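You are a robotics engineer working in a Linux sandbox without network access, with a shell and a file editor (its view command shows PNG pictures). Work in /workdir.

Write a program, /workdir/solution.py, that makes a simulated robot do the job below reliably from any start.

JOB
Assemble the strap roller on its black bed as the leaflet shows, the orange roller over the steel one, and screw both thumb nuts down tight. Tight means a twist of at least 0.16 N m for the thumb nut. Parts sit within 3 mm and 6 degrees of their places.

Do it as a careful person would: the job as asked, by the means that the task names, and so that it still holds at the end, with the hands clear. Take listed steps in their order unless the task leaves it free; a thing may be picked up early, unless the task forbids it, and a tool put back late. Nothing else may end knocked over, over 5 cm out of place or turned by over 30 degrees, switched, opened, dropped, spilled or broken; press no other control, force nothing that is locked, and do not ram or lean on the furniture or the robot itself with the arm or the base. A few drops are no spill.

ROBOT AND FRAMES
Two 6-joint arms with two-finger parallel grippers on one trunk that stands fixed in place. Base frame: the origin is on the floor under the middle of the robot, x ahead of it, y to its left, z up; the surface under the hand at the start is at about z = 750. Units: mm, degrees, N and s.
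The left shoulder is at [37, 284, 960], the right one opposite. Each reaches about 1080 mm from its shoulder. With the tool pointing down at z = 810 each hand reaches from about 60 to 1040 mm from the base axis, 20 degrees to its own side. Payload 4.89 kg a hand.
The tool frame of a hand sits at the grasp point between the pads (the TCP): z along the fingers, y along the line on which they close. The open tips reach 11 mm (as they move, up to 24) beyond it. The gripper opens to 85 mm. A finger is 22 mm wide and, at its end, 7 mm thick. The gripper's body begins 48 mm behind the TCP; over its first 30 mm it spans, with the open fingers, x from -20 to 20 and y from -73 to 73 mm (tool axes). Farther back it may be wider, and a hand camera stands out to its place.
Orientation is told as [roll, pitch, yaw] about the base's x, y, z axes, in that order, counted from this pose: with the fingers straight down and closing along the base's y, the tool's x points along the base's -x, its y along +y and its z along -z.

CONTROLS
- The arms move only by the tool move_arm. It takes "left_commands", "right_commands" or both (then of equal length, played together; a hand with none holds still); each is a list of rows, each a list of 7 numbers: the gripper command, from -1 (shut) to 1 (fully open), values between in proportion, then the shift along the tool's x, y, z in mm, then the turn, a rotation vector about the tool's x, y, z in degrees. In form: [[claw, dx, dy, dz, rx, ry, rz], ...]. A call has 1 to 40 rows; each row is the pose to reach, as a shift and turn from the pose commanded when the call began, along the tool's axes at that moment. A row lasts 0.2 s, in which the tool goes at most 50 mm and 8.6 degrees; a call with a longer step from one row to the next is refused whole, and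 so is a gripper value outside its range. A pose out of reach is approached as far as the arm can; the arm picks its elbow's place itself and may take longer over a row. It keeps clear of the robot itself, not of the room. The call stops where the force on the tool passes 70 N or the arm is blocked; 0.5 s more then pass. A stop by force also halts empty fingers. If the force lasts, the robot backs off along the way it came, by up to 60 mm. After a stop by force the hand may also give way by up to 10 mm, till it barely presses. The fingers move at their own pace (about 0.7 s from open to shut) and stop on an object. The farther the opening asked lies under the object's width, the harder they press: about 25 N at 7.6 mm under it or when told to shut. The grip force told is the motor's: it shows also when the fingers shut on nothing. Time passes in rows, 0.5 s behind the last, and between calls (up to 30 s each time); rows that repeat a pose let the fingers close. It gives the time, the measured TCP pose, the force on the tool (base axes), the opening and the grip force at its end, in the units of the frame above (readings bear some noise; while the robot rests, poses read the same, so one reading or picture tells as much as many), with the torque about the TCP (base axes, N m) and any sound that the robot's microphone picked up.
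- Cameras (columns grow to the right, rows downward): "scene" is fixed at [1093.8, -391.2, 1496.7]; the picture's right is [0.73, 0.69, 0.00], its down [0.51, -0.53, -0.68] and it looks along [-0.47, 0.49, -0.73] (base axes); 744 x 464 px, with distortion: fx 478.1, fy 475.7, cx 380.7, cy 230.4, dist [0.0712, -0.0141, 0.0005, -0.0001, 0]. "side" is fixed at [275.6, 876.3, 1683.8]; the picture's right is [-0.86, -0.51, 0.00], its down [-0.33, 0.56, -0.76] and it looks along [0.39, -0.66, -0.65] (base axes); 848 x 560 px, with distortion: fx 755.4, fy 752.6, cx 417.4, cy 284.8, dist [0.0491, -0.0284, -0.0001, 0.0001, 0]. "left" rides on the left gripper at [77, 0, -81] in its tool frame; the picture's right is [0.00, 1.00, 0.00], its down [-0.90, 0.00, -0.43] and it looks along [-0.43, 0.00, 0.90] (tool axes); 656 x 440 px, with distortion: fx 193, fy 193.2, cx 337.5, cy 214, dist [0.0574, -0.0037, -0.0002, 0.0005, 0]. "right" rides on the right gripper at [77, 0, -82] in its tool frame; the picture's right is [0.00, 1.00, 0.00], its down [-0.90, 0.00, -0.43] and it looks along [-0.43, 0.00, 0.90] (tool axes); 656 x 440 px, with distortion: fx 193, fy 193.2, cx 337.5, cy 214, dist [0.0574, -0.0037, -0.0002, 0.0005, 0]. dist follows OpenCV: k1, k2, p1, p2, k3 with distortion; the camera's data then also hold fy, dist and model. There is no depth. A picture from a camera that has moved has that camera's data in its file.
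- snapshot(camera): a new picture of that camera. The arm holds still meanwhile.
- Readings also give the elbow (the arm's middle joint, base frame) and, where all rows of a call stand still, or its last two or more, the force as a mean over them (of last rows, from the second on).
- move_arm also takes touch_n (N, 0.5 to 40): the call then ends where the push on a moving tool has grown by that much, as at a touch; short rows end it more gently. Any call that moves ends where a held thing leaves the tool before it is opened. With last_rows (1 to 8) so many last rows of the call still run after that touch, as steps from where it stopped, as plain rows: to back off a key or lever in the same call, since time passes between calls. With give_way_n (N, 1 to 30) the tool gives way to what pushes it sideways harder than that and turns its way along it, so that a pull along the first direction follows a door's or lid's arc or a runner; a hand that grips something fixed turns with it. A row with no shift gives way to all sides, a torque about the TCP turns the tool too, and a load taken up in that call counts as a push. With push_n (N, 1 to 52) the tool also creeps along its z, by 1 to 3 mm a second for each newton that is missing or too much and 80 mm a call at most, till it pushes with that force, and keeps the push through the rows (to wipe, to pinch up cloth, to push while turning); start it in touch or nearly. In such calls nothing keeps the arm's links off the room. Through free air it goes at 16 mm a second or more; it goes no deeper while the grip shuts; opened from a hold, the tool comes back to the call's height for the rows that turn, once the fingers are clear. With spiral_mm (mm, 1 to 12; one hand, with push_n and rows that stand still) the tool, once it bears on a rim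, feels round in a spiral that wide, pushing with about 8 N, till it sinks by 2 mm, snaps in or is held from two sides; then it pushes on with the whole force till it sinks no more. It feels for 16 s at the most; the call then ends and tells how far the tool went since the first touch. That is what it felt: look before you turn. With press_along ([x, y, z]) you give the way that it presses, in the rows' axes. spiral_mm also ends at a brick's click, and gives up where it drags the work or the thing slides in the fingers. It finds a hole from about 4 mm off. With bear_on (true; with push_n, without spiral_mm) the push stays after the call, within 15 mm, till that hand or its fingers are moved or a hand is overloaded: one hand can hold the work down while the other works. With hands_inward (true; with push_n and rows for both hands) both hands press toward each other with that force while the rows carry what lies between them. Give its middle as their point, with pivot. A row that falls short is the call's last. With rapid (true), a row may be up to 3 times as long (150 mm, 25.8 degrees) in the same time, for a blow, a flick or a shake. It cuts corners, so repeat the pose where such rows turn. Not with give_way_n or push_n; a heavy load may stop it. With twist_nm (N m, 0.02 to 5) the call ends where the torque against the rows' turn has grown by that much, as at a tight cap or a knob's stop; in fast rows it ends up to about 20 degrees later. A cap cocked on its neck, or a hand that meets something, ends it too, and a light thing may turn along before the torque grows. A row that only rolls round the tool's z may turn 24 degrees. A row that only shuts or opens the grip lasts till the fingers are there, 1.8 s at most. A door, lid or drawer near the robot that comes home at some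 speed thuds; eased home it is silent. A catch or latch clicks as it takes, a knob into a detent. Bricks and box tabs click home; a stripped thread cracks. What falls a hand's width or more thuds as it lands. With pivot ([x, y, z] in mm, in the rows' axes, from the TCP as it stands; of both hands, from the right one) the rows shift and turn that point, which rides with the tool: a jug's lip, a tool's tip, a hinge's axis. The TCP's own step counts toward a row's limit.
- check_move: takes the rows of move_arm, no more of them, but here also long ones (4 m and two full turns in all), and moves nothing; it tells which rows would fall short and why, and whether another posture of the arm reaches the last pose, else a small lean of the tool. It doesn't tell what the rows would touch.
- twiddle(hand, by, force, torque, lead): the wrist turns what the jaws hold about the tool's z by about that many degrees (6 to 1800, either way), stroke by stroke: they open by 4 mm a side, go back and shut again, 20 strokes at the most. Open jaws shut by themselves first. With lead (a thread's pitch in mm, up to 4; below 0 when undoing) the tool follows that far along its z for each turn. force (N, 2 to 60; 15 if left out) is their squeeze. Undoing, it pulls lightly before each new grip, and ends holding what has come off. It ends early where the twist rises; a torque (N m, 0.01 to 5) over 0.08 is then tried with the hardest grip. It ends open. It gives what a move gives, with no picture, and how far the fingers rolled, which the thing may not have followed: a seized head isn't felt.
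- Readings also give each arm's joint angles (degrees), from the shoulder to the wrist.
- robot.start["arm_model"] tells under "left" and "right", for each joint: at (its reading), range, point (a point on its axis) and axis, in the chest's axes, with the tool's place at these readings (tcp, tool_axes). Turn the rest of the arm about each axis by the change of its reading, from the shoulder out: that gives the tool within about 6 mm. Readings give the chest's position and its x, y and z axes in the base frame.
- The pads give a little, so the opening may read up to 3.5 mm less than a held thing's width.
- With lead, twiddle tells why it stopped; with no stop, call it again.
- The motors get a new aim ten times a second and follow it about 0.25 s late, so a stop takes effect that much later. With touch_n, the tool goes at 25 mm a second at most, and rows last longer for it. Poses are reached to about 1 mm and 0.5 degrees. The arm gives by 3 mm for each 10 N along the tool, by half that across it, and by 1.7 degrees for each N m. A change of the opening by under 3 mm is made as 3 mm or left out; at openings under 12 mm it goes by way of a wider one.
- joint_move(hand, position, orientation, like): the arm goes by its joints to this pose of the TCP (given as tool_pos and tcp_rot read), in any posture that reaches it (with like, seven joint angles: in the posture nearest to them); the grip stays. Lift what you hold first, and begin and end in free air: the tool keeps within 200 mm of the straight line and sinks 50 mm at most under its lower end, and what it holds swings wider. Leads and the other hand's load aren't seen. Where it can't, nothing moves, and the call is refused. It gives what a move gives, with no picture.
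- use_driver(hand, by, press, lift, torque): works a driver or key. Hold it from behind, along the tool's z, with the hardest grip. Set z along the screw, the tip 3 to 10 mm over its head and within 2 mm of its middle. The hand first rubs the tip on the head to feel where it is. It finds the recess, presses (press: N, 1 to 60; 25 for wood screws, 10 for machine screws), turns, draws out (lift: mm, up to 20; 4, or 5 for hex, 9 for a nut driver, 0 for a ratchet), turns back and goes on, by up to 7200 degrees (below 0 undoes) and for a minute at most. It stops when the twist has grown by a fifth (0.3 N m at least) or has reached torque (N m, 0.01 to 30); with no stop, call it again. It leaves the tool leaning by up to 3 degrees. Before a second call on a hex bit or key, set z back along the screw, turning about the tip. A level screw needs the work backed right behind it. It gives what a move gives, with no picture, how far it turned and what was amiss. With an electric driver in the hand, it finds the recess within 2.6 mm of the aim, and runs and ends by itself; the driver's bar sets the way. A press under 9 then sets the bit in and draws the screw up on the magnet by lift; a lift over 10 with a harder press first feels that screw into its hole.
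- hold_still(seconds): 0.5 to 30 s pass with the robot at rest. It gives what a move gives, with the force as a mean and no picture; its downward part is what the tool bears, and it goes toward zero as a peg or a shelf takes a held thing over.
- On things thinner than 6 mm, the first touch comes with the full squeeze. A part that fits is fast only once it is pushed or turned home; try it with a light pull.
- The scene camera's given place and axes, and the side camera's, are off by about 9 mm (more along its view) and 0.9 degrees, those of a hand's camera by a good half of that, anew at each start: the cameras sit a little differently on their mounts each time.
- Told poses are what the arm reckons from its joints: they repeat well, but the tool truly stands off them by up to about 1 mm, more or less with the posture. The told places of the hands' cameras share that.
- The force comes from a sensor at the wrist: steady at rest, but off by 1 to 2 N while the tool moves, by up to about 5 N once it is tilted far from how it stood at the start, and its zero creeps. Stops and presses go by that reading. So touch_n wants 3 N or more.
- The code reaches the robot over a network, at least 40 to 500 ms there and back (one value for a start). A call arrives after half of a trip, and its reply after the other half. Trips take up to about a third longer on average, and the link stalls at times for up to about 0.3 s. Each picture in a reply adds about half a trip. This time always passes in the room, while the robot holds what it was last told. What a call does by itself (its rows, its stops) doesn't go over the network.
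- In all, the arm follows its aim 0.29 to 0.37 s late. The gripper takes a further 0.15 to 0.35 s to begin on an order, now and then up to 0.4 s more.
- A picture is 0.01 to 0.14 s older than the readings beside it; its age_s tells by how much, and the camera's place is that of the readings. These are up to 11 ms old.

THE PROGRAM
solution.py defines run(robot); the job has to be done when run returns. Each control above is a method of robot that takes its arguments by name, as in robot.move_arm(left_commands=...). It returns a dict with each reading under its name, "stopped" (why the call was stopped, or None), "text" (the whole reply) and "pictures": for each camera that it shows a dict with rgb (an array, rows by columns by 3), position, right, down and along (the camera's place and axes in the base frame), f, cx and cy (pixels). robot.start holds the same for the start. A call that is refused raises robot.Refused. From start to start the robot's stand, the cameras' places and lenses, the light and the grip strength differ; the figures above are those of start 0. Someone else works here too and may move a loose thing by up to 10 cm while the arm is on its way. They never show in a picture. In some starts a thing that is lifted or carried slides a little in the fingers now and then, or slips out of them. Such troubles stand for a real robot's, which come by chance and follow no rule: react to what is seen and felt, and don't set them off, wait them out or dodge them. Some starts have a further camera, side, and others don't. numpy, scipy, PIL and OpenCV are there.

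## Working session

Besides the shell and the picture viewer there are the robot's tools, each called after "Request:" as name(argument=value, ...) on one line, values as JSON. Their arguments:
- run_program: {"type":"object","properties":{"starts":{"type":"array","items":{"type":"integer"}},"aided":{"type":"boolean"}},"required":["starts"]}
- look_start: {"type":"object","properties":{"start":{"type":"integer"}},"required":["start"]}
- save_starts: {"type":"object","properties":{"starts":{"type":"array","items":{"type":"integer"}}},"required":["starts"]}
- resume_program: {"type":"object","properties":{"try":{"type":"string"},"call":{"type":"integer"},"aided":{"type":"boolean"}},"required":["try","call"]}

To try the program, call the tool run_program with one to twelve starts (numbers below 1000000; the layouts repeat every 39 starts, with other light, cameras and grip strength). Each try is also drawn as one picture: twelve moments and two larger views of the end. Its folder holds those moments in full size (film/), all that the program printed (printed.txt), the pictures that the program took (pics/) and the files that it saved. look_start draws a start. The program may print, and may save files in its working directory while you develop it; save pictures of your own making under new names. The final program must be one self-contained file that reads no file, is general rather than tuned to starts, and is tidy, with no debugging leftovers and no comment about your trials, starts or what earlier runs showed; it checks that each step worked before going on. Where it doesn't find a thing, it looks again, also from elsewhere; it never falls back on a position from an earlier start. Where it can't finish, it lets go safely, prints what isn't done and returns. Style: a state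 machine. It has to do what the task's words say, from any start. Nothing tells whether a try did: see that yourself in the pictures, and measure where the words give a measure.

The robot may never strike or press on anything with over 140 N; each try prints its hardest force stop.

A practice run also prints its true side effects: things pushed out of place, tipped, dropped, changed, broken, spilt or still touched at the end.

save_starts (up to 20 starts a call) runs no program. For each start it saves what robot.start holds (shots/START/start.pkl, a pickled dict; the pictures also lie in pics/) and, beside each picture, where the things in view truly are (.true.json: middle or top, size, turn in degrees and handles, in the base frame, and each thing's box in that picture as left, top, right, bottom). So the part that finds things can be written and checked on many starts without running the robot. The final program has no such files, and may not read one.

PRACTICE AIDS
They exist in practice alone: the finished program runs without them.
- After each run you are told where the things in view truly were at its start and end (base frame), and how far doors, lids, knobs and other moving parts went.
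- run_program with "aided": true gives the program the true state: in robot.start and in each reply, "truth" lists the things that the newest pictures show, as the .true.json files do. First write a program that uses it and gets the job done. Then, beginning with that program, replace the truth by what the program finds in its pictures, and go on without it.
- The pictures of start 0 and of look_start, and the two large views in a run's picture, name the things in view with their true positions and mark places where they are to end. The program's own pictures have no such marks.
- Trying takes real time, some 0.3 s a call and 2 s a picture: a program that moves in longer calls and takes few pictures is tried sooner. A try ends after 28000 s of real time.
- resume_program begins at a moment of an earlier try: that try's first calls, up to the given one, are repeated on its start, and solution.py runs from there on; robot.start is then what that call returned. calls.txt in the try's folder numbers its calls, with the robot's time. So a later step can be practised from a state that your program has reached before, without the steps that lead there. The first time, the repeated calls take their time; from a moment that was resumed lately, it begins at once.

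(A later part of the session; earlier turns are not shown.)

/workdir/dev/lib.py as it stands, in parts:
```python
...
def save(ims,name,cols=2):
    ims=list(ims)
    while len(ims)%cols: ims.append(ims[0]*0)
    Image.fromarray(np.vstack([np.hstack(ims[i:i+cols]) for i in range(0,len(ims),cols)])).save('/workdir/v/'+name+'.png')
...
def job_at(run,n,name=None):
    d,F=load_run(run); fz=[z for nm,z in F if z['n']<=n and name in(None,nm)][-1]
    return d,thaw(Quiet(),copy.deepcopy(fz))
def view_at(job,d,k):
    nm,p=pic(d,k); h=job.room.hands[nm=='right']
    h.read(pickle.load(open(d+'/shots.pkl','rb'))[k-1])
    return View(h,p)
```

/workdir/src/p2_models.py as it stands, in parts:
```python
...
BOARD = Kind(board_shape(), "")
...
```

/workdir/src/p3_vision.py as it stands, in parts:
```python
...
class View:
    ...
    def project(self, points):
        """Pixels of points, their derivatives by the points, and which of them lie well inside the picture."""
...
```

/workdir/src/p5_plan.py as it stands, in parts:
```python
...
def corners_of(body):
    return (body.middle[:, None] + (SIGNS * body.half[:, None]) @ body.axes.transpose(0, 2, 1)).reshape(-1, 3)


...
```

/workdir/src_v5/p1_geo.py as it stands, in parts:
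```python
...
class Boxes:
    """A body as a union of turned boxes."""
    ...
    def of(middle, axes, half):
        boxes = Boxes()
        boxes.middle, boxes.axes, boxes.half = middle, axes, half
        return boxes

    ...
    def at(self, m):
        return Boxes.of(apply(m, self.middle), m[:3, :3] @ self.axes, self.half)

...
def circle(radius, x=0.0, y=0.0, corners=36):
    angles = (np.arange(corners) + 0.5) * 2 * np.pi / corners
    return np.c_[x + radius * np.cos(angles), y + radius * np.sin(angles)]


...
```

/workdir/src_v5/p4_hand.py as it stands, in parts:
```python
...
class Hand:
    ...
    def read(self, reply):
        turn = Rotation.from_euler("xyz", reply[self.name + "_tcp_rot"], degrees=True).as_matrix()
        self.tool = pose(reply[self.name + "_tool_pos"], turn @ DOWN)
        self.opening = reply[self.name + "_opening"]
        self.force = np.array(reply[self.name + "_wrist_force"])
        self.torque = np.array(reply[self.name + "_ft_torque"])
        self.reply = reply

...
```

Request:
run_program(starts=[20,21,22,23,24,25,26,27], aided=true)

```text
start 20: the program ran to its end; ended at 1560 s after 578 calls; force stops 0; side effects: none; picture: runs/021_start20/film.png
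truly, at the start (base frame, mm): slotted cheek middle [855.0, 255.0, 811.0], turned 90.0 degrees; brass pressure pad middle [773.0, 255.0, 788.0], turned -90.0 degrees; slotted cheek middle [855.0, -27.0, 811.0], turned 0.0 degrees; brass pressure pad middle [773.0, -22.0, 788.0], turned -90.0 degrees; steel roller middle [867.0, -130.0, 793.0], turned -166.0 degrees; rubber roller middle [807.0, -130.0, 793.0], turned -166.0 degrees; bridge bar middle [755.0, -140.0, 788.0], turned -90.0 degrees; strap guide middle [780.0, -275.0, 797.0], turned 0.0 degrees; thumb nut middle [867.0, -225.0, 782.0], turned -90.0 degrees; thumb nut middle [867.0, -285.0, 782.0], turned -90.0 degrees; roller bed middle [810.0, 105.0, 846.0], turned -90.0 degrees; cream project board middle [907.0, -10.0, 774.0], turned -90.0 degrees
truly, at the end (base frame, mm): slotted cheek middle [822.0, 159.0, 836.0], turned 91.0 degrees; brass pressure pad middle [773.0, 255.0, 788.0], turned -90.0 degrees; slotted cheek middle [823.0, 50.0, 836.0], turned -90.0 degrees; brass pressure pad middle [770.0, -21.0, 788.0], turned -94.0 degrees; steel roller middle [882.0, 152.0, 814.0], turned 115.0 degrees; rubber roller middle [807.0, -133.0, 793.0], turned 176.0 degrees; bridge bar middle [755.0, -140.0, 788.0], turned -90.0 degrees; strap guide middle [780.0, -275.0, 798.0], turned 0.0 degrees; thumb nut middle [867.0, -225.0, 782.0], turned -90.0 degrees; thumb nut middle [867.0, -285.0, 782.0], turned -90.0 degrees

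start 21: the program ran to its end; ended at 1013 s after 418 calls; force stops 0; side effects: none; picture: runs/021_start21/film.png
truly, at the start (base frame, mm): slotted cheek middle [905.0, 155.0, 811.0], turned 90.0 degrees; brass pressure pad middle [823.0, 155.0, 788.0], turned -90.0 degrees; slotted cheek middle [905.0, -127.0, 811.0], turned 0.0 degrees; brass pressure pad middle [823.0, -122.0, 788.0], turned -90.0 degrees; steel roller middle [917.0, -230.0, 793.0], turned -166.0 degrees; rubber roller middle [857.0, -230.0, 793.0], turned -166.0 degrees; bridge bar middle [805.0, -240.0, 788.0], turned -90.0 degrees; strap guide middle [830.0, -375.0, 797.0], turned 0.0 degrees; thumb nut middle [917.0, -325.0, 782.0], turned -90.0 degrees; thumb nut middle [917.0, -385.0, 782.0], turned -90.0 degrees; roller bed middle [860.0, 5.0, 846.0], turned -90.0 degrees; cream project board middle [957.0, -110.0, 774.0], turned -90.0 degrees; narrow cloth offcut middle [965.0, 221.0, 751.0], its own corners [[895.0, 275.0, 751.0], [949.0, 172.0, 752.0], [1032.0, 201.0, 750.0], [1034.0, 255.0, 762.0]], 100% lying open
truly, at the end (base frame, mm): slotted cheek middle [872.0, 59.0, 836.0], turned 90.0 degrees; brass pressure pad middle [873.0, 48.0, 876.0], turned -91.0 degrees; slotted cheek middle [871.0, -49.0, 836.0], turned -91.0 degrees; brass pressure pad middle [872.0, -39.0, 876.0], turned -91.0 degrees; steel roller middle [871.0, 5.0, 825.0], turned 169.0 degrees; rubber roller middle [872.0, 4.0, 855.0], turned 172.0 degrees; bridge bar middle [872.0, 4.0, 896.0], turned -90.0 degrees; strap guide middle [830.0, 5.0, 823.0], turned 90.0 degrees; thumb nut middle [872.0, 66.0, 911.0], turned -113.0 degrees; thumb nut middle [872.0, -56.0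, 911.0], turned -46.0 degrees

start 22: the program ran to its end; ended at 1236 s after 499 calls; force stops 0; side effects: none; picture: runs/021_start22/film.png
truly, at the start (base frame, mm): slotted cheek middle [855.0, 205.0, 811.0], turned 90.0 degrees; brass pressure pad middle [773.0, 205.0, 788.0], turned -90.0 degrees; slotted cheek middle [855.0, -77.0, 811.0], turned 0.0 degrees; brass pressure pad middle [773.0, -72.0, 788.0], turned -90.0 degrees; steel roller middle [867.0, -180.0, 793.0], turned -166.0 degrees; rubber roller middle [807.0, -180.0, 793.0], turned -166.0 degrees; bridge bar middle [755.0, -190.0, 788.0], turned -90.0 degrees; strap guide middle [780.0, -325.0, 797.0], turned 0.0 degrees; thumb nut middle [867.0, -275.0, 782.0], turned -90.0 degrees; thumb nut middle [867.0, -335.0, 782.0], turned -90.0 degrees; roller bed middle [810.0, 55.0, 846.0], turned -90.0 degrees; narrow cloth offcut middle [915.0, 271.0, 751.0], its own corners [[845.0, 325.0, 751.0], [899.0, 222.0, 752.0], [982.0, 251.0, 750.0], [984.0, 305.0, 762.0]], 100% lying open; cream project board middle [908.0, -60.0, 774.0], turned -90.0 degrees; curl of ravelled yarn middle [953.0, 297.0, 755.0], its own corners [[954.0, 309.0, 753.0], [940.0, 296.0, 751.0], [949.0, 286.0, 755.0], [971.0, 295.0, 760.0]], 100% lying open; leaflet middle [987.0, -20.0, 932.0], turned -90.0 degrees; frayed cloth sliver middle [960.0, 318.0, 756.0], its own corners [[947.0, 331.0, 751.0], [966.0, 300.0, 761.0], [968.0, 305.0, 761.0], [956.0, 329.0, 754.0]], 100% lying open
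truly, at the end (base frame, mm): slotted cheek middle [822.0, 109.0, 836.0], turned 90.0 degrees; brass pressure pad middle [654.0, 210.0, 755.0], turned -169.0 degrees; slotted cheek middle [822.0, 1.0, 836.0], turned -90.0 degrees; brass pressure pad middle [822.0, 98.0, 876.0], turned -90.0 degrees; steel roller middle [822.0, 55.0, 825.0], turned 0.0 degrees; rubber roller middle [823.0, 54.0, 855.0], turned 0.0 degrees; bridge bar middle [755.0, -190.0, 788.0], turned -90.0 degrees; strap guide middle [780.0, -325.0, 798.0], turned 0.0 degrees; thumb nut middle [867.0, -275.0, 782.0], turned -90.0 degrees; thumb nut middle [867.0, -335.0, 782.0], turned -90.0 degrees

start 23: the program ran to its end; ended at 1196 s after 474 calls; force stops 0; side effects: none; picture: runs/021_start23/film.png
truly, at the start (base frame, mm): slotted cheek middle [805.0, 255.0, 811.0], turned 90.0 degrees; brass pressure pad middle [723.0, 255.0, 788.0], turned -90.0 degrees; slotted cheek middle [805.0, -27.0, 811.0], turned 0.0 degrees; brass pressure pad middle [723.0, -22.0, 788.0], turned -90.0 degrees; steel roller middle [817.0, -130.0, 793.0], turned -166.0 degrees; rubber roller middle [757.0, -130.0, 793.0], turned -166.0 degrees; bridge bar middle [705.0, -140.0, 788.0], turned -90.0 degrees; strap guide middle [730.0, -275.0, 797.0], turned 0.0 degrees; thumb nut middle [817.0, -225.0, 782.0], turned -90.0 degrees; thumb nut middle [817.0, -285.0, 782.0], turned -90.0 degrees; roller bed middle [760.0, 105.0, 846.0], turned -90.0 degrees
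truly, at the end (base frame, mm): slotted cheek middle [772.0, 159.0, 836.0], turned 90.0 degrees; brass pressure pad middle [771.0, 149.0, 876.0], turned -90.0 degrees; slotted cheek middle [772.0, 51.0, 836.0], turned -91.0 degrees; brass pressure pad middle [772.0, 62.0, 876.0], turned -91.0 degrees; steel roller middle [772.0, 105.0, 825.0], turned 180.0 degrees; rubber roller middle [773.0, 105.0, 855.0], turned 0.0 degrees; bridge bar middle [822.0, 59.0, 780.0], turned -91.0 degrees; strap guide middle [730.0, -275.0, 798.0], turned 0.0 degrees; thumb nut middle [817.0, -225.0, 782.0], turned -90.0 degrees; thumb nut middle [817.0, -285.0, 782.0], turned -90.0 degrees

start 24: the program ran to its end; ended at 1153 s after 417 calls; force stops 0; side effects: none; picture: runs/021_start24/film.png
truly, at the start (base frame, mm): slotted cheek middle [805.0, 305.0, 811.0], turned 90.0 degrees; brass pressure pad middle [723.0, 305.0, 788.0], turned -90.0 degrees; slotted cheek middle [805.0, 23.0, 811.0], turned 0.0 degrees; brass pressure pad middle [723.0, 28.0, 788.0], turned -90.0 degrees; steel roller middle [817.0, -80.0, 793.0], turned -166.0 degrees; rubber roller middle [757.0, -80.0, 793.0], turned -166.0 degrees; bridge bar middle [705.0, -90.0, 788.0], turned -90.0 degrees; strap guide middle [730.0, -225.0, 797.0], turned 0.0 degrees; thumb nut middle [817.0, -175.0, 782.0], turned -90.0 degrees; thumb nut middle [817.0, -235.0, 782.0], turned -90.0 degrees; roller bed middle [760.0, 155.0, 846.0], turned -90.0 degrees; cream project board middle [858.0, 40.0, 774.0], turned -90.0 degrees; leaflet middle [937.0, 80.0, 932.0], turned -90.0 degrees; narrow cloth offcut middle [865.0, 371.0, 751.0], its own corners [[795.0, 425.0, 751.0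], [849.0, 322.0, 752.0], [932.0, 351.0, 750.0], [934.0, 405.0, 762.0]], 100% lying open
truly, at the end (base frame, mm): slotted cheek middle [772.0, 209.0, 836.0], turned 90.0 degrees; brass pressure pad middle [772.0, 198.0, 876.0], turned 90.0 degrees; slotted cheek middle [771.0, 101.0, 836.0], turned -91.0 degrees; brass pressure pad middle [771.0, 113.0, 876.0], turned -91.0 degrees; steel roller middle [771.0, 155.0, 825.0], turned 140.0 degrees; rubber roller middle [772.0, 155.0, 855.0], turned 103.0 degrees; bridge bar middle [771.0, 154.0, 896.0], turned -90.0 degrees; strap guide middle [730.0, 155.0, 823.0], turned -91.0 degrees; thumb nut middle [772.0, 216.0, 911.0], turned -69.0 degrees; thumb nut middle [771.0, 94.0, 911.0], turned -82.0 degrees

start 25: the program ran to its end; ended at 1003 s after 436 calls; force stops 0; side effects: none; picture: runs/021_start25/film.png
truly, at the start (base frame, mm): slotted cheek middle [905.0, 255.0, 811.0], turned 90.0 degrees; brass pressure pad middle [823.0, 255.0, 788.0], turned -90.0 degrees; slotted cheek middle [905.0, -27.0, 811.0], turned 0.0 degrees; brass pressure pad middle [823.0, -22.0, 788.0], turned -90.0 degrees; steel roller middle [917.0, -130.0, 793.0], turned -166.0 degrees; rubber roller middle [857.0, -130.0, 793.0], turned -166.0 degrees; bridge bar middle [805.0, -140.0, 788.0], turned -90.0 degrees; strap guide middle [830.0, -275.0, 797.0], turned 0.0 degrees; thumb nut middle [917.0, -225.0, 782.0], turned -90.0 degrees; thumb nut middle [917.0, -285.0, 782.0], turned -90.0 degrees; roller bed middle [860.0, 105.0, 846.0], turned -90.0 degrees
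truly, at the end (base frame, mm): slotted cheek middle [872.0, 158.0, 836.0], turned 90.0 degrees; brass pressure pad middle [823.0, -80.0, 781.0], turned 0.0 degrees; slotted cheek middle [872.0, 51.0, 836.0], turned -90.0 degrees; brass pressure pad middle [872.0, 148.0, 876.0], turned -91.0 degrees; steel roller middle [872.0, 104.0, 825.0], turned 180.0 degrees; rubber roller middle [872.0, 105.0, 855.0], turned 180.0 degrees; bridge bar middle [805.0, -140.0, 788.0], turned -90.0 degrees; strap guide middle [830.0, -275.0, 798.0], turned 0.0 degrees; thumb nut middle [917.0, -225.0, 782.0], turned -90.0 degrees; thumb nut middle [917.0, -285.0, 782.0], turned -90.0 degrees

start 26: the program ran to its end; ended at 1744 s after 635 calls; force stops 0; side effects: none; picture: runs/021_start26/film.png
truly, at the start (base frame, mm): slotted cheek middle [805.0, 205.0, 811.0], turned 90.0 degrees; brass pressure pad middle [723.0, 205.0, 788.0], turned -90.0 degrees; slotted cheek middle [805.0, -77.0, 811.0], turned 0.0 degrees; brass pressure pad middle [723.0, -72.0, 788.0], turned -90.0 degrees; steel roller middle [817.0, -180.0, 793.0], turned -166.0 degrees; rubber roller middle [757.0, -180.0, 793.0], turned -166.0 degrees; bridge bar middle [705.0, -190.0, 788.0], turned -90.0 degrees; strap guide middle [730.0, -325.0, 797.0], turned 0.0 degrees; thumb nut middle [817.0, -275.0, 782.0], turned -90.0 degrees; thumb nut middle [817.0, -335.0, 782.0], turned -90.0 degrees; roller bed middle [760.0, 55.0, 846.0], turned -90.0 degrees; cream project board middle [857.0, -60.0, 774.0], turned -90.0 degrees
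truly, at the end (base frame, mm): slotted cheek middle [772.0, 108.0, 836.0], turned 91.0 degrees; brass pressure pad middle [772.0, 97.0, 876.0], turned -90.0 degrees; slotted cheek middle [772.0, 1.0, 836.0], turned -90.0 degrees; brass pressure pad middle [772.0, 12.0, 876.0], turned -90.0 degrees; steel roller middle [772.0, 54.0, 825.0], turned 180.0 degrees; rubber roller middle [772.0, 54.0, 855.0], turned 149.0 degrees; bridge bar middle [772.0, 54.0, 896.0], turned -90.0 degrees; strap guide middle [730.0, 54.0, 823.0], turned 90.0 degrees; thumb nut middle [772.0, -6.0, 911.0], turned 168.0 degrees; thumb nut middle [772.0, 116.0, 911.0], turned -39.0 degrees

start 27: the program ran to its end; ended at 1636 s after 625 calls; force stops 0; side effects: none; picture: runs/021_start27/film.png
truly, at the start (base frame, mm): slotted cheek middle [855.0, 305.0, 811.0], turned 90.0 degrees; brass pressure pad middle [773.0, 305.0, 788.0], turned -90.0 degrees; slotted cheek middle [855.0, 23.0, 811.0], turned 0.0 degrees; brass pressure pad middle [773.0, 28.0, 788.0], turned -90.0 degrees; steel roller middle [867.0, -80.0, 793.0], turned -166.0 degrees; rubber roller middle [807.0, -80.0, 793.0], turned -166.0 degrees; bridge bar middle [755.0, -90.0, 788.0], turned -90.0 degrees; strap guide middle [780.0, -225.0, 797.0], turned 0.0 degrees; thumb nut middle [867.0, -175.0, 782.0], turned -90.0 degrees; thumb nut middle [867.0, -235.0, 782.0], turned -90.0 degrees; roller bed middle [810.0, 155.0, 846.0], turned -90.0 degrees
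truly, at the end (base frame, mm): slotted cheek middle [823.0, 209.0, 836.0], turned 89.0 degrees; brass pressure pad middle [822.0, 198.0, 876.0], turned 90.0 degrees; slotted cheek middle [821.0, 101.0, 836.0], turned -90.0 degrees; brass pressure pad middle [821.0, 113.0, 876.0], turned 90.0 degrees; steel roller middle [822.0, 155.0, 825.0], turned 12.0 degrees; rubber roller middle [822.0, 155.0, 855.0], turned 8.0 degrees; bridge bar middle [821.0, 154.0, 896.0], turned -90.0 degrees; strap guide middle [709.0, 338.0, 763.0], turned 0.0 degrees; thumb nut middle [822.0, 216.0, 911.0], turned -113.0 degrees; thumb nut middle [821.0, 94.0, 911.0], turned -69.0 degrees
```

```bash
cd /workdir; cat dev/show.sh; brief(){ grep -E "^==|PLAN|TROUBLE|INJECT|TRUTH $2|Not done|nowhere|Traceback|Error" runs/021_start$1/log.txt | awk "/$3/{f=1} f" | cut -c1-150; }; brief 20 steel "steel roller" | head -120
```

```text
#!/bin/bash
# show.sh RUN[_START] [from [to]] : compact log
r=${1%%_*}; s=${1#*_}; [ "$s" = "$1" ] && s='*'
f=$(ls -d /workdir/runs/$(printf %03d $r)_start$s | head -1)/log.txt
sed -n "${2:-1},${3:-99999}p" $f | grep -v "TRUTH \(orange p\|cream\|roller bed\)" | sed -E "s/ T=\[[^]]*\]//; s/\{'touch_n': ([0-9.]+)\}/tn\1/; s/stopped in row ([0-9]+) \((left|right) hand\):/row\1/; s/ +/ /g; s/, /,/g; s/(left|right) joints allow a turn about the tool's z of/spin/" | cut -c1-${W:-210}
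== choose [steel roller] #176 t=423.8
  PLAN steel roller right w30.0 cost 4.9 lean 18 12 seat=True target [823.15 104.39 824.75 -18.79  -0.02 178.7 ] 7.6s
== approach [steel roller] #176 t=423.8
== make_room [steel roller] #181 t=443.1
== grasp [steel roller] #185 t=451.9
== carry [steel roller] #188 t=457.0
  INJECT drop steel [ 830.73   64.3   952.38   20.54   -0.36 -178.72]
  TROUBLE Trouble('the part has left the fingers')
== recover [steel roller] #191 t=464.4
== choose [steel roller] #193 t=467.7
== search [steel roller] #193 t=467.7
      TRUTH steel roller (882.0, 152.0, 814.0) 115.0 90
== choose [steel roller] #385 t=1005.5
== search [steel roller] #385 t=1005.5
steel roller: the part is nowhere to be seen
== finish [steel roller] #577 t=1548.4
Not done: steel roller, orange roller, left pressure pad, right pressure pad, bridge bar, left thumb nut, right thumb nut, strap guide
```

```bash
cd /workdir && awk '/== search \[steel roller\] #193/{f=1} f' runs/021_start20/log.txt | grep -E "best|pic" | cut -c1-130 | head -60; cat dev/t19.py
```

```text
    #197 pic 42 left [824.4, 71.7, 943.6] [-0.2, 0.1, -0.6]
    #200 pic 43 left [774.5, 69.3, 933.5] [-0.2, 0.0, -0.8]
    #203 pic 44 left [825.1, 65.5, 943.4] [0.1, 0.5, -0.6]
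      best steel of 10 ev=0.26 [883.47  98.92 792.19  -0.03   0.09   3.11] 
      best steel of 4 ev=0.29 [822.02 103.61 877.03  -1.64   0.34  -0.4 ] 
      best steel of 10 ev=0.32 [859.43 102.55 843.59  -5.01  25.25  -3.4 ] 
    #206 pic 45 left [813.9, 37.9, 944.1] [-0.2, 0.4, -1.1]
    #209 pic 46 left [754.1, 40.5, 934.1] [-0.4, 0.1, -0.1]
    #212 pic 47 left [804.5, 36.5, 943.9] [0.2, 0.5, -0.9]
      best steel of 10 ev=0.26 [884.81  95.27 788.29  -0.04   0.09   3.49] 
      best steel of 4 ev=0.21 [822.2  103.91 823.81   6.51   0.14   1.24] 
      best steel of 10 ev=0.44 [930.98 -43.02 879.61   5.5  166.64   4.8 ] 
    #216 pic 48 right [913.7, -34.7, 946.5] [0.9, 0.9, -0.5]
    #219 pic 49 right [932.0, -42.9, 951.8] [1.1, 0.1, -1.4]
    #222 pic 50 right [911.6, -65.2, 945.3] [0.4, 0.8, -0.4]
      best steel of 10 none
      best steel of 4 ev=0.19 [822.58 104.26 875.53   0.69   0.61   0.16] 
      best steel of 10 ev=0.29 [ 915.25  -41.08  854.31   -1.02 -135.93   -9.58] 
    #226 pic 51 left [813.5, 197.9, 944.2] [-1.1, 0.6, -0.5]
    #229 pic 52 left [754.1, 200.9, 933.9] [0.0, 0.2, 0.2]
    #232 pic 53 left [801.6, 190.2, 963.0] [0.1, 0.7, -0.9]
      best steel of 10 ev=0.35 [929.67 296.32 768.1   -0.14  -0.06 176.35] 
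      best steel of 4 ev=0.19 [822.56 103.76 821.59  -1.22  -0.03  -1.48] 
      best steel of 10 ev=0.26 [819.28 314.59 778.96 -16.16  13.    86.41] 
    #236 pic 54 right [809.7, -125.2, 924.7] [0.7, -0.2, -0.3]
    #239 pic 55 right [761.0, -124.7, 918.1] [1.6, 0.5, -0.8]
    #242 pic 56 right [809.0, -124.3, 926.1] [0.9, 0.1, 0.3]
      best steel of 10 none
      best steel of 4 ev=0.22 [825.62 103.26 832.69  -1.2   -0.21  -1.24] 
      best steel of 10 ev=0.36 [ 913.6  -205.24  823.56  -83.53  125.45  -88.03] 
    #245 pic 57 right [906.7, -213.0, 929.1] [1.4, 0.7, 0.1]
    #248 pic 58 right [910.0, -206.7, 894.8] [2.1, 0.8, -0.7]
    #251 pic 59 right [911.8, -219.1, 894.1] [0.3, 0.6, 0.1]
      best steel of 10 ev=0.28 [ 928.7  -226.96  764.04   -0.14    0.01   84.65] 
      best steel of 4 ev=0.22 [825.62 103.26 832.69  -1.2   -0.21  -1.24] 
      best steel of 10 ev=0.30 [ 952.23 -258.22  773.87  -13.08   -2.24  -62.95] 
    #255 pic 60 left [813.7, 357.8, 944.2] [-0.4, 0.1, -1.0]
    #258 pic 61 left [753.8, 360.5, 934.3] [-0.8, 0.5, -0.7]
    #261 pic 62 left [804.3, 356.8, 944.7] [-0.6, 0.4, -1.4]
      best steel of 10 ev=0.35 [941.24 293.48 768.23  -0.14  -0.04 177.86] 
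      best steel of 4 ev=0.21 [822.53 104.43 886.52  -0.97   0.27  -2.41] 
      best steel of 5 ev=0.30 [ 917.    267.53  818.69 -104.5    72.7    -9.68] 
    #264 pic 63 left [929.1, 284.9, 891.3] [-0.7, 0.4, -1.4]
    #267 pic 64 left [897.5, 298.9, 903.6] [-0.1, 0.4, -0.3]
    #270 pic 65 left [938.8, 303.1, 891.3] [0.2, 0.3, -0.4]
      best steel of 10 ev=0.31 [948.39 297.33 767.97  -0.14  -0.05 169.58] 
      best steel of 4 ev=0.21 [822.53 104.43 886.52  -0.97   0.27  -2.41] 
      best steel of 10 ev=0.31 [909.27 295.7  780.09  -2.37 115.61  11.09] 
    #273 pic 66 left [663.9, 38.4, 944.5] [-0.1, 0.9, -1.3]
    #276 pic 67 left [603.3, 40.8, 934.4] [0.1, 0.7, -0.9]
    #279 pic 68 left [654.2, 37.0, 944.6] [-0.2, -0.7, -0.5]
      best steel of 6 ev=0.32 [738.78 108.81 788.5   -0.03   0.09   0.17] 
      best steel of 4 ev=0.38 [823.06 105.54 825.3    1.91  -0.2    0.79] 
      best steel of 9 ev=0.28 [773.1   31.28 895.67  90.6  -48.41 -23.02] 
    #282 pic 69 left [816.1, 114.9, 913.4] [-0.3, -0.1, -1.7]
    #285 pic 70 left [791.8, 110.5, 945.1] [-0.7, 0.9, -0.8]
    #288 pic 71 left [825.0, 95.0, 913.8] [0.4, 0.5, -0.6]
      best steel of 9 ev=0.19 [848.04 108.6  817.42  -0.1    0.04 102.32] 
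      best steel of 4 ev=0.31 [823.03 104.69 833.76  -0.01   0.82  -0.11] 
      best steel of 10 ev=0.31 [ 816.69  105.19  873.79   11.1  -118.84   -2.85] 
exec(open('dev/lib.py').read())
run=sys.argv[1]; n=int(sys.argv[2]); ks=[int(k) for k in sys.argv[3:]]
d,job=job_at(run,n)
ims=[overlay(view_at(job,d,k),job.room.things,scale=1) [::1] for k in ks]
ims=[cv2.resize(np.ascontiguousarray(view_at(job,d,k).image.clip(0,255).astype(np.uint8)[::-1,::-1]),None,fx=1.4,fy=1.4,interpolation=cv2.INTER_CUBIC) for k in ks]
save(ims,'a',2)
```

```bash
cd /workdir && python3 dev/t19.py 21_20 193 42 43 44 69
```

```text
(no output)
```

View /workdir/v/a.png

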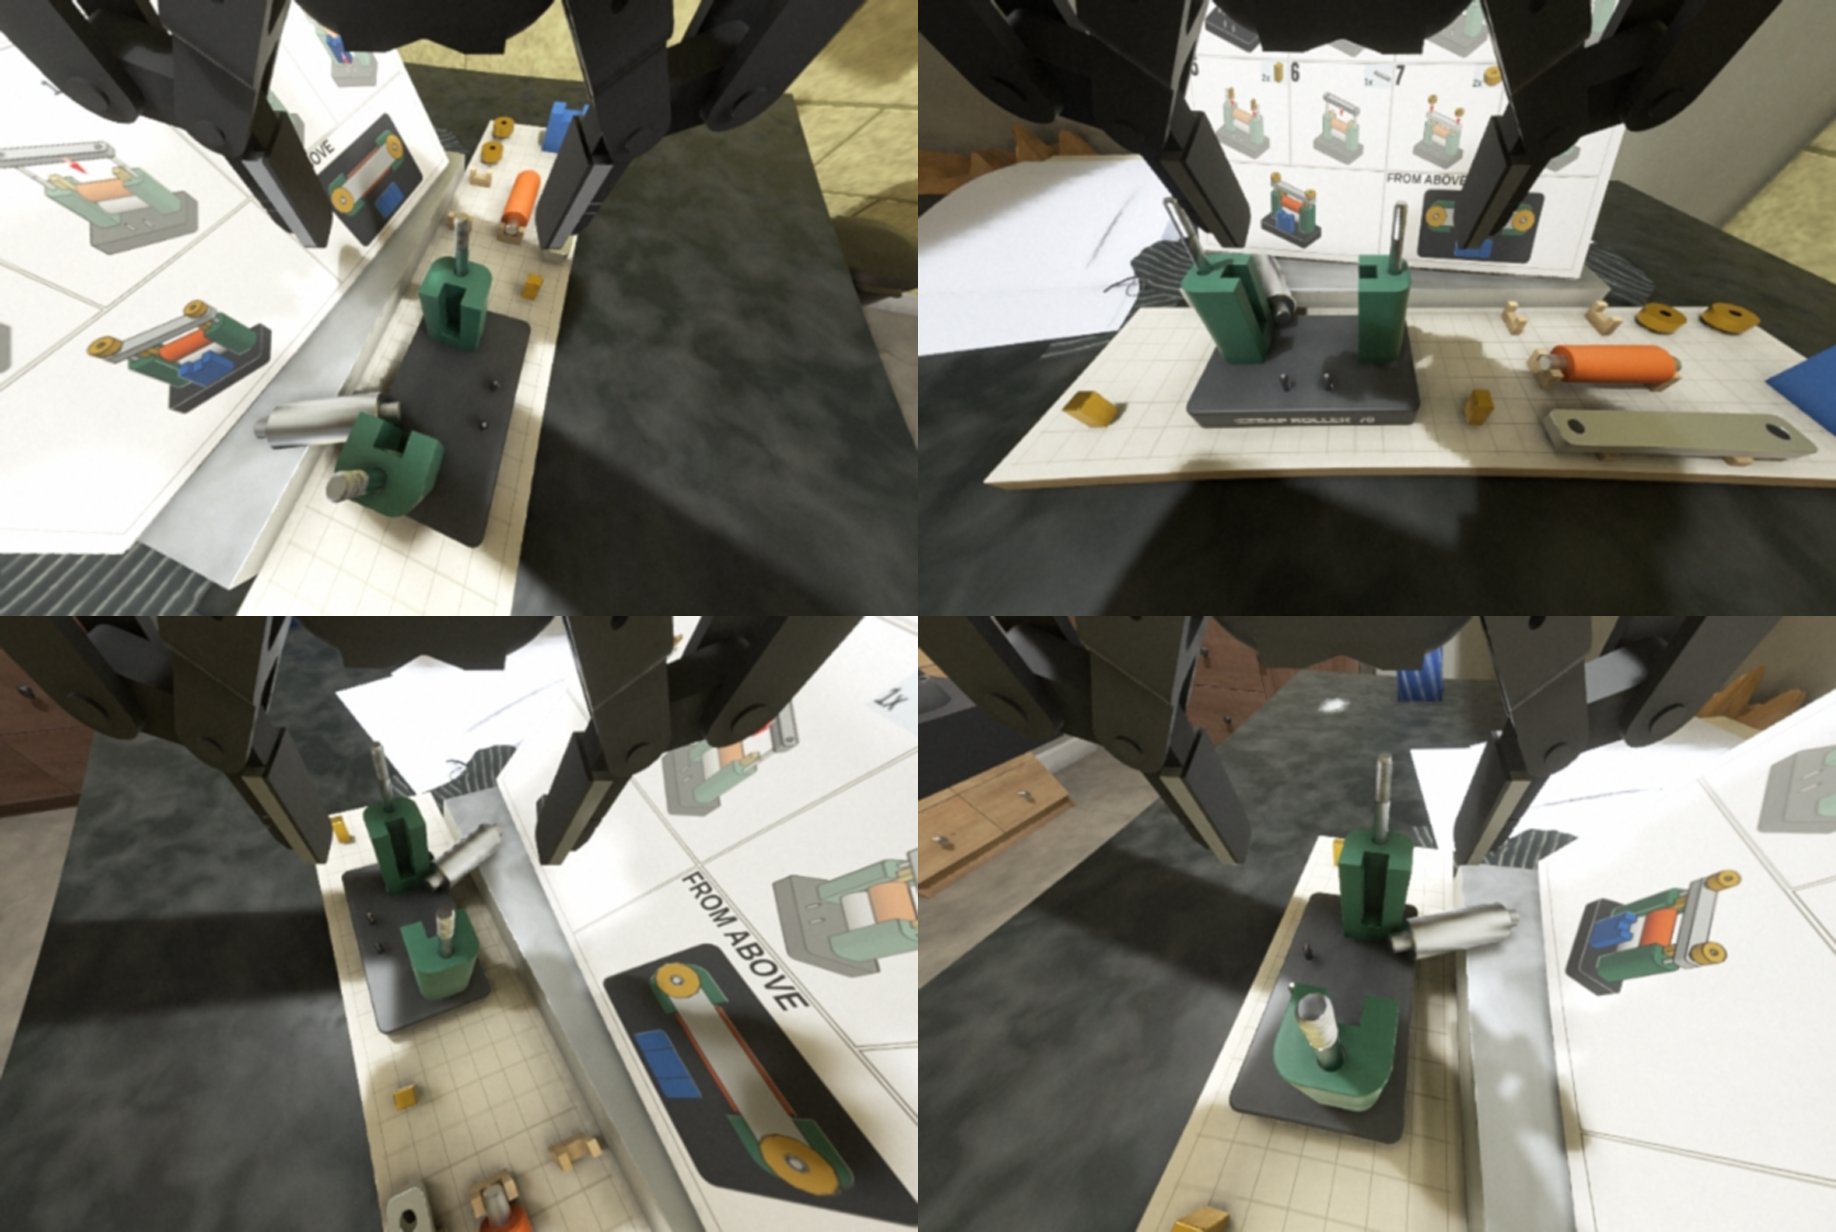

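```bash
cd /workdir && cat > dev/t31.py <<'E'
exec(open('dev/lib.py').read())
run=sys.argv[1]; n=int(sys.argv[2]); ks=[int(k) for k in sys.argv[3:]]
d,job=job_at(run,n); rm=job.room
def wire(v,boxes,scale=1.4):
    im=cv2.resize(v.image.clip(0,255).astype(np.uint8),None,fx=scale,fy=scale,interpolation=cv2.INTER_CUBIC)
    C=corners_of(boxes).reshape(-1,8,3)
    for c in C:
        for i in range(8):
            for j in range(i):
                if bin(i^j).count('1')==1:
                    P=np.linspace(c[i],c[j],60); u,_,ok=v.project(P)
                    for p in u[ok]: cv2.circle(im,(int(p[0]*scale),int(p[1]*scale)),1,(255,0,255),-1)
    return np.ascontiguousarray(im[::-1,::-1])
B=BOARD.shape.body; B=Boxes.of(B.middle[-3:],B.axes[-3:],B.half[-3:]).at(rm.board.pose)
save([wire(view_at(job,d,k),B) for k in ks],'a',2)
E
python3 dev/t31.py 21_20 193 3 4 43 69
```

```text
(no output)
```

View /workdir/v/a.png

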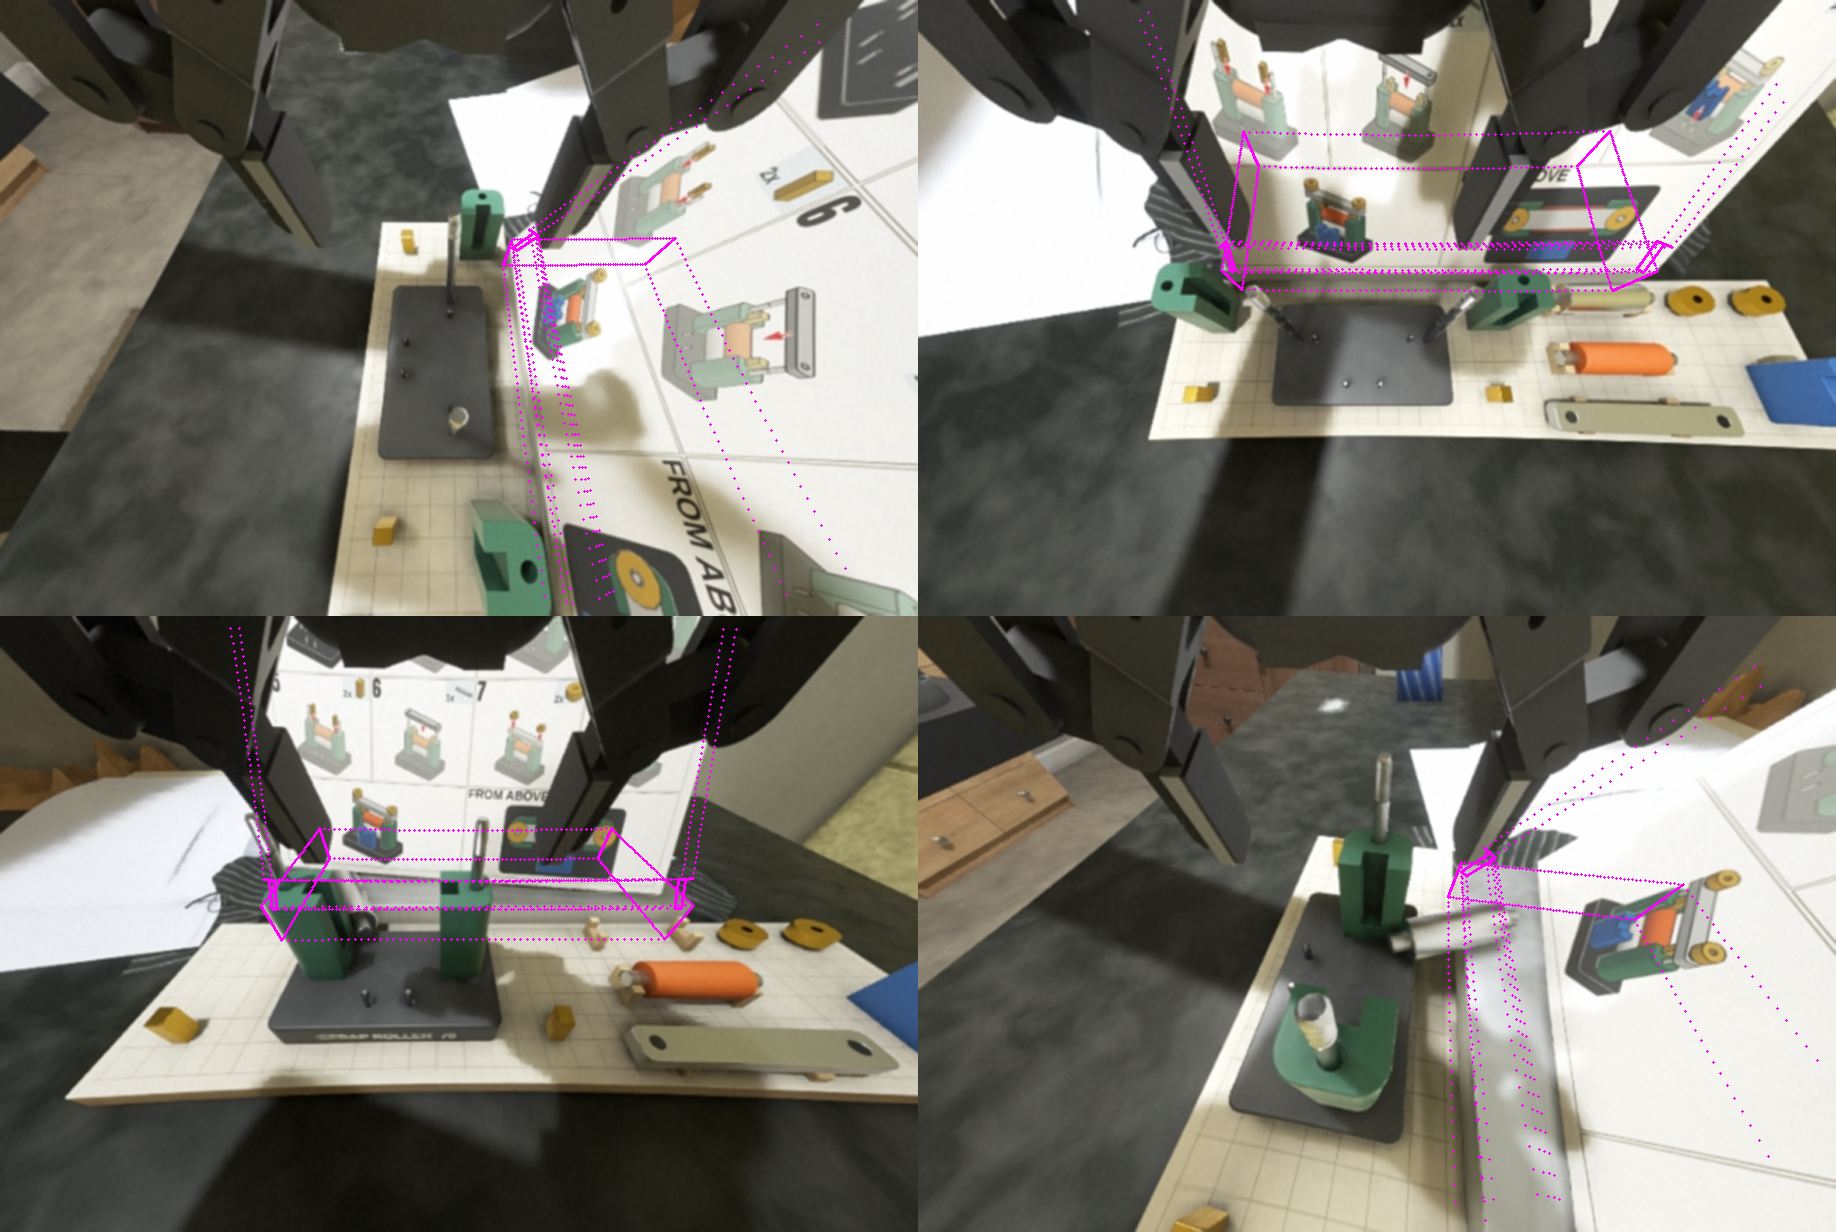

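```bash
cd /workdir && for f in runs/019_*/log.txt runs/02[01]_*/log.txt; do echo $f inj $(grep -c INJECT $f) left $(grep -c "TROUBLE.*left the f" $f) other $(grep TROUBLE $f | grep -vc "left the f"); done; brief(){ grep -E "^==|PLAN|TROUBLE|INJECT|TRUTH $2|Not done|nowhere|Traceback|Error" runs/021_start$1/log.txt | awk "/$3/{f=1} f" | cut -c1-150; }; brief 22 brass "right pressure" | head -60;  brief 25 brass "right pressure" | head -90
```

```text
runs/019_start10/log.txt inj 0 left 1 other 2
runs/019_start3/log.txt inj 0 left 0 other 1
runs/019_start4/log.txt inj 0 left 0 other 10
runs/019_start5/log.txt inj 0 left 0 other 1
runs/019_start6/log.txt inj 0 left 0 other 1
runs/019_start7/log.txt inj 0 left 0 other 11
runs/019_start8/log.txt inj 0 left 0 other 10
runs/019_start9/log.txt inj 0 left 0 other 1
runs/020_start11/log.txt inj 9 left 9 other 1
runs/020_start12/log.txt inj 7 left 7 other 0
runs/020_start13/log.txt inj 7 left 7 other 1
runs/020_start14/log.txt inj 4 left 4 other 0
runs/020_start15/log.txt inj 8 left 10 other 0
runs/020_start16/log.txt inj 5 left 5 other 10
runs/020_start17/log.txt inj 8 left 9 other 0
runs/020_start19/log.txt inj 5 left 6 other 1
runs/021_start20/log.txt inj 3 left 3 other 0
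runs/021_start21/log.txt inj 2 left 2 other 0
runs/021_start22/log.txt inj 5 left 5 other 0
runs/021_start23/log.txt inj 7 left 7 other 0
runs/021_start24/log.txt inj 4 left 4 other 0
runs/021_start25/log.txt inj 5 left 5 other 5
runs/021_start26/log.txt inj 4 left 6 other 3
runs/021_start27/log.txt inj 5 left 5 other 0
== choose [right pressure pad] #378 t=851.9
  PLAN right pressure pad left w14.0 cost 25.4 lean 45 45 seat=False target [760.08 -68.68 787.96   0.01  -0.    59.98] 8.7s
== approach [right pressure pad] #378 t=851.9
== choose [right pressure pad] #381 t=865.4
== search [right pressure pad] #381 t=865.4
== choose [right pressure pad] #390 t=886.1
  PLAN right pressure pad left w14.0 cost 25.4 lean 45 45 seat=False target [760.08 -68.68 787.96   0.01  -0.    59.98] 8.6s
== approach [right pressure pad] #390 t=886.1
== choose [right pressure pad] #393 t=903.2
== search [right pressure pad] #393 t=903.2
== choose [right pressure pad] #402 t=923.9
  PLAN right pressure pad left w14.0 cost 25.8 lean 45 45 seat=False target [760.08 -68.68 787.96   0.01  -0.    59.98] 8.3s
== approach [right pressure pad] #402 t=923.9
== choose [right pressure pad] #405 t=940.6
== search [right pressure pad] #405 t=940.6
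== choose [right pressure pad] #414 t=961.2
  PLAN right pressure pad left w14.0 cost 25.8 lean 45 45 seat=False target [760.08 -68.68 787.96   0.01  -0.    59.98] 8.7s
== approach [right pressure pad] #414 t=961.2
== choose [right pressure pad] #417 t=978.7
== search [right pressure pad] #417 t=978.7
== choose [right pressure pad] #426 t=999.3
  PLAN right pressure pad left w14.0 cost 26.0 lean 45 45 seat=False target [760.08 -68.68 787.96   0.01  -0.    59.98] 8.5s
== approach [right pressure pad] #426 t=999.3
== choose [right pressure pad] #429 t=1016.1
== search [right pressure pad] #429 t=1016.1
== choose [right pressure pad] #438 t=1036.8
  PLAN right pressure pad left w14.0 cost 25.5 lean 45 45 seat=False target [760.08 -68.68 787.96   0.01  -0.    59.98] 9.1s
== approach [right pressure pad] #438 t=1036.8
== choose [right pressure pad] #441 t=1054.7
== search [right pressure pad] #441 t=1054.7
== choose [right pressure pad] #450 t=1075.3
  PLAN right pressure pad left w14.0 cost 25.9 lean 45 45 seat=False target [760.08 -68.68 787.96   0.01  -0.    59.98] 8.7s
== approach [right pressure pad] #450 t=1075.3
== choose [right pressure pad] #453 t=1092.5
== search [right pressure pad] #453 t=1092.5
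== choose [right pressure pad] #462 t=1113.2
  PLAN right pressure pad left w14.0 cost 25.3 lean 45 45 seat=False target [760.08 -68.68 787.96   0.01  -0.    59.98] 9.7s
== approach [right pressure pad] #462 t=1113.2
== choose [right pressure pad] #465 t=1131.7
== search [right pressure pad] #465 t=1131.7
== choose [right pressure pad] #474 t=1152.5
  PLAN right pressure pad left w14.0 cost 25.5 lean 45 45 seat=False target [760.08 -68.68 787.96   0.01  -0.    59.98] 9.3s
== approach [right pressure pad] #474 t=1152.5
== choose [right pressure pad] #477 t=1170.7
== search [right pressure pad] #477 t=1170.7
== choose [right pressure pad] #486 t=1191.3
  PLAN right pressure pad left w14.0 cost 25.3 lean 45 45 seat=False target [760.08 -68.68 787.96   0.01  -0.    59.98] 8.0s
== approach [right pressure pad] #486 t=1191.3
== choose [right pressure pad] #489 t=1207.5
== search [right pressure pad] #489 t=1207.5
== choose [right pressure pad] #498 t=1228.2
== finish [right pressure pad] #498 t=1228.2
Not done: right pressure pad, bridge bar, left thumb nut, right thumb nut, strap guide
== choose [right pressure pad] #335 t=728.5
  PLAN right pressure pad left w14.0 cost 25.7 lean 45 45 seat=False target [894.59 269.18 788.28   0.02   0.03 -90.05] 7.7s
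== approach [right pressure pad] #335 t=728.5
== make_room [right pressure pad] #339 t=748.1
== grasp [right pressure pad] #339 t=748.1
== carry [right pressure pad] #342 t=754.8
== align [right pressure pad] #343 t=759.1
      TRUTH brass pressure pad (936.0, 269.0, 802.0) 0.0 180
== lower [right pressure pad] #347 t=763.3
== release [right pressure pad] #348 t=765.0
== choose [right pressure pad] #350 t=768.4
== search [right pressure pad] #350 t=768.4
      TRUTH brass pressure pad (895.0, 269.0, 788.0) 0.0 180
== choose [right pressure pad] #359 t=784.7
  PLAN right pressure pad left w14.0 cost 1.8 lean 3 3 seat=True target [871.46  61.61 876.31   0.01   0.01  -0.19] 0.2s
== approach [right pressure pad] #359 t=784.7
== make_room [right pressure pad] #363 t=795.0
== grasp [right pressure pad] #363 t=795.0
== carry [right pressure pad] #366 t=801.9
  INJECT drop pad [854.16  31.34 949.19  -0.29   0.04  -0.4 ]
  TROUBLE Trouble('the part has left the fingers')
== recover [right pressure pad] #369 t=808.8
== choose [right pressure pad] #371 t=811.8
== search [right pressure pad] #371 t=811.8
      TRUTH brass pressure pad (823.0, -80.0, 781.0) 0.0 90
== choose [right pressure pad] #390 t=848.0
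  PLAN none right pressure pad
== drag [right pressure pad] #390 t=848.0
  TROUBLE Trouble('the fingers cannot get at the part')
== recover [right pressure pad] #390 t=848.0
== choose [right pressure pad] #390 t=848.0
== search [right pressure pad] #390 t=848.0
== choose [right pressure pad] #399 t=880.9
  PLAN none right pressure pad
== drag [right pressure pad] #399 t=880.9
  TROUBLE Trouble('the fingers cannot get at the part')
== recover [right pressure pad] #399 t=880.9
== choose [right pressure pad] #399 t=880.9
== search [right pressure pad] #399 t=880.9
== choose [right pressure pad] #408 t=909.0
  PLAN none right pressure pad
== drag [right pressure pad] #408 t=909.0
  TROUBLE Trouble('the fingers cannot get at the part')
== recover [right pressure pad] #408 t=909.0
== choose [right pressure pad] #408 t=909.0
== search [right pressure pad] #408 t=909.0
== choose [right pressure pad] #417 t=937.5
  PLAN none right pressure pad
== drag [right pressure pad] #417 t=937.5
  TROUBLE Trouble('the fingers cannot get at the part')
== recover [right pressure pad] #417 t=937.5
== choose [right pressure pad] #417 t=937.5
== search [right pressure pad] #417 t=937.5
== choose [right pressure pad] #426 t=965.7
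  PLAN none right pressure pad
== drag [right pressure pad] #426 t=965.7
  TROUBLE Trouble('the fingers cannot get at the part')
== recover [right pressure pad] #426 t=965.7
== choose [right pressure pad] #426 t=965.7
== search [right pressure pad] #426 t=965.7
== choose [right pressure pad] #435 t=994.4
== finish [right pressure pad] #435 t=994.4
Not done: right pressure pad, bridge bar, left thumb nut, right thumb nut, strap guide
```

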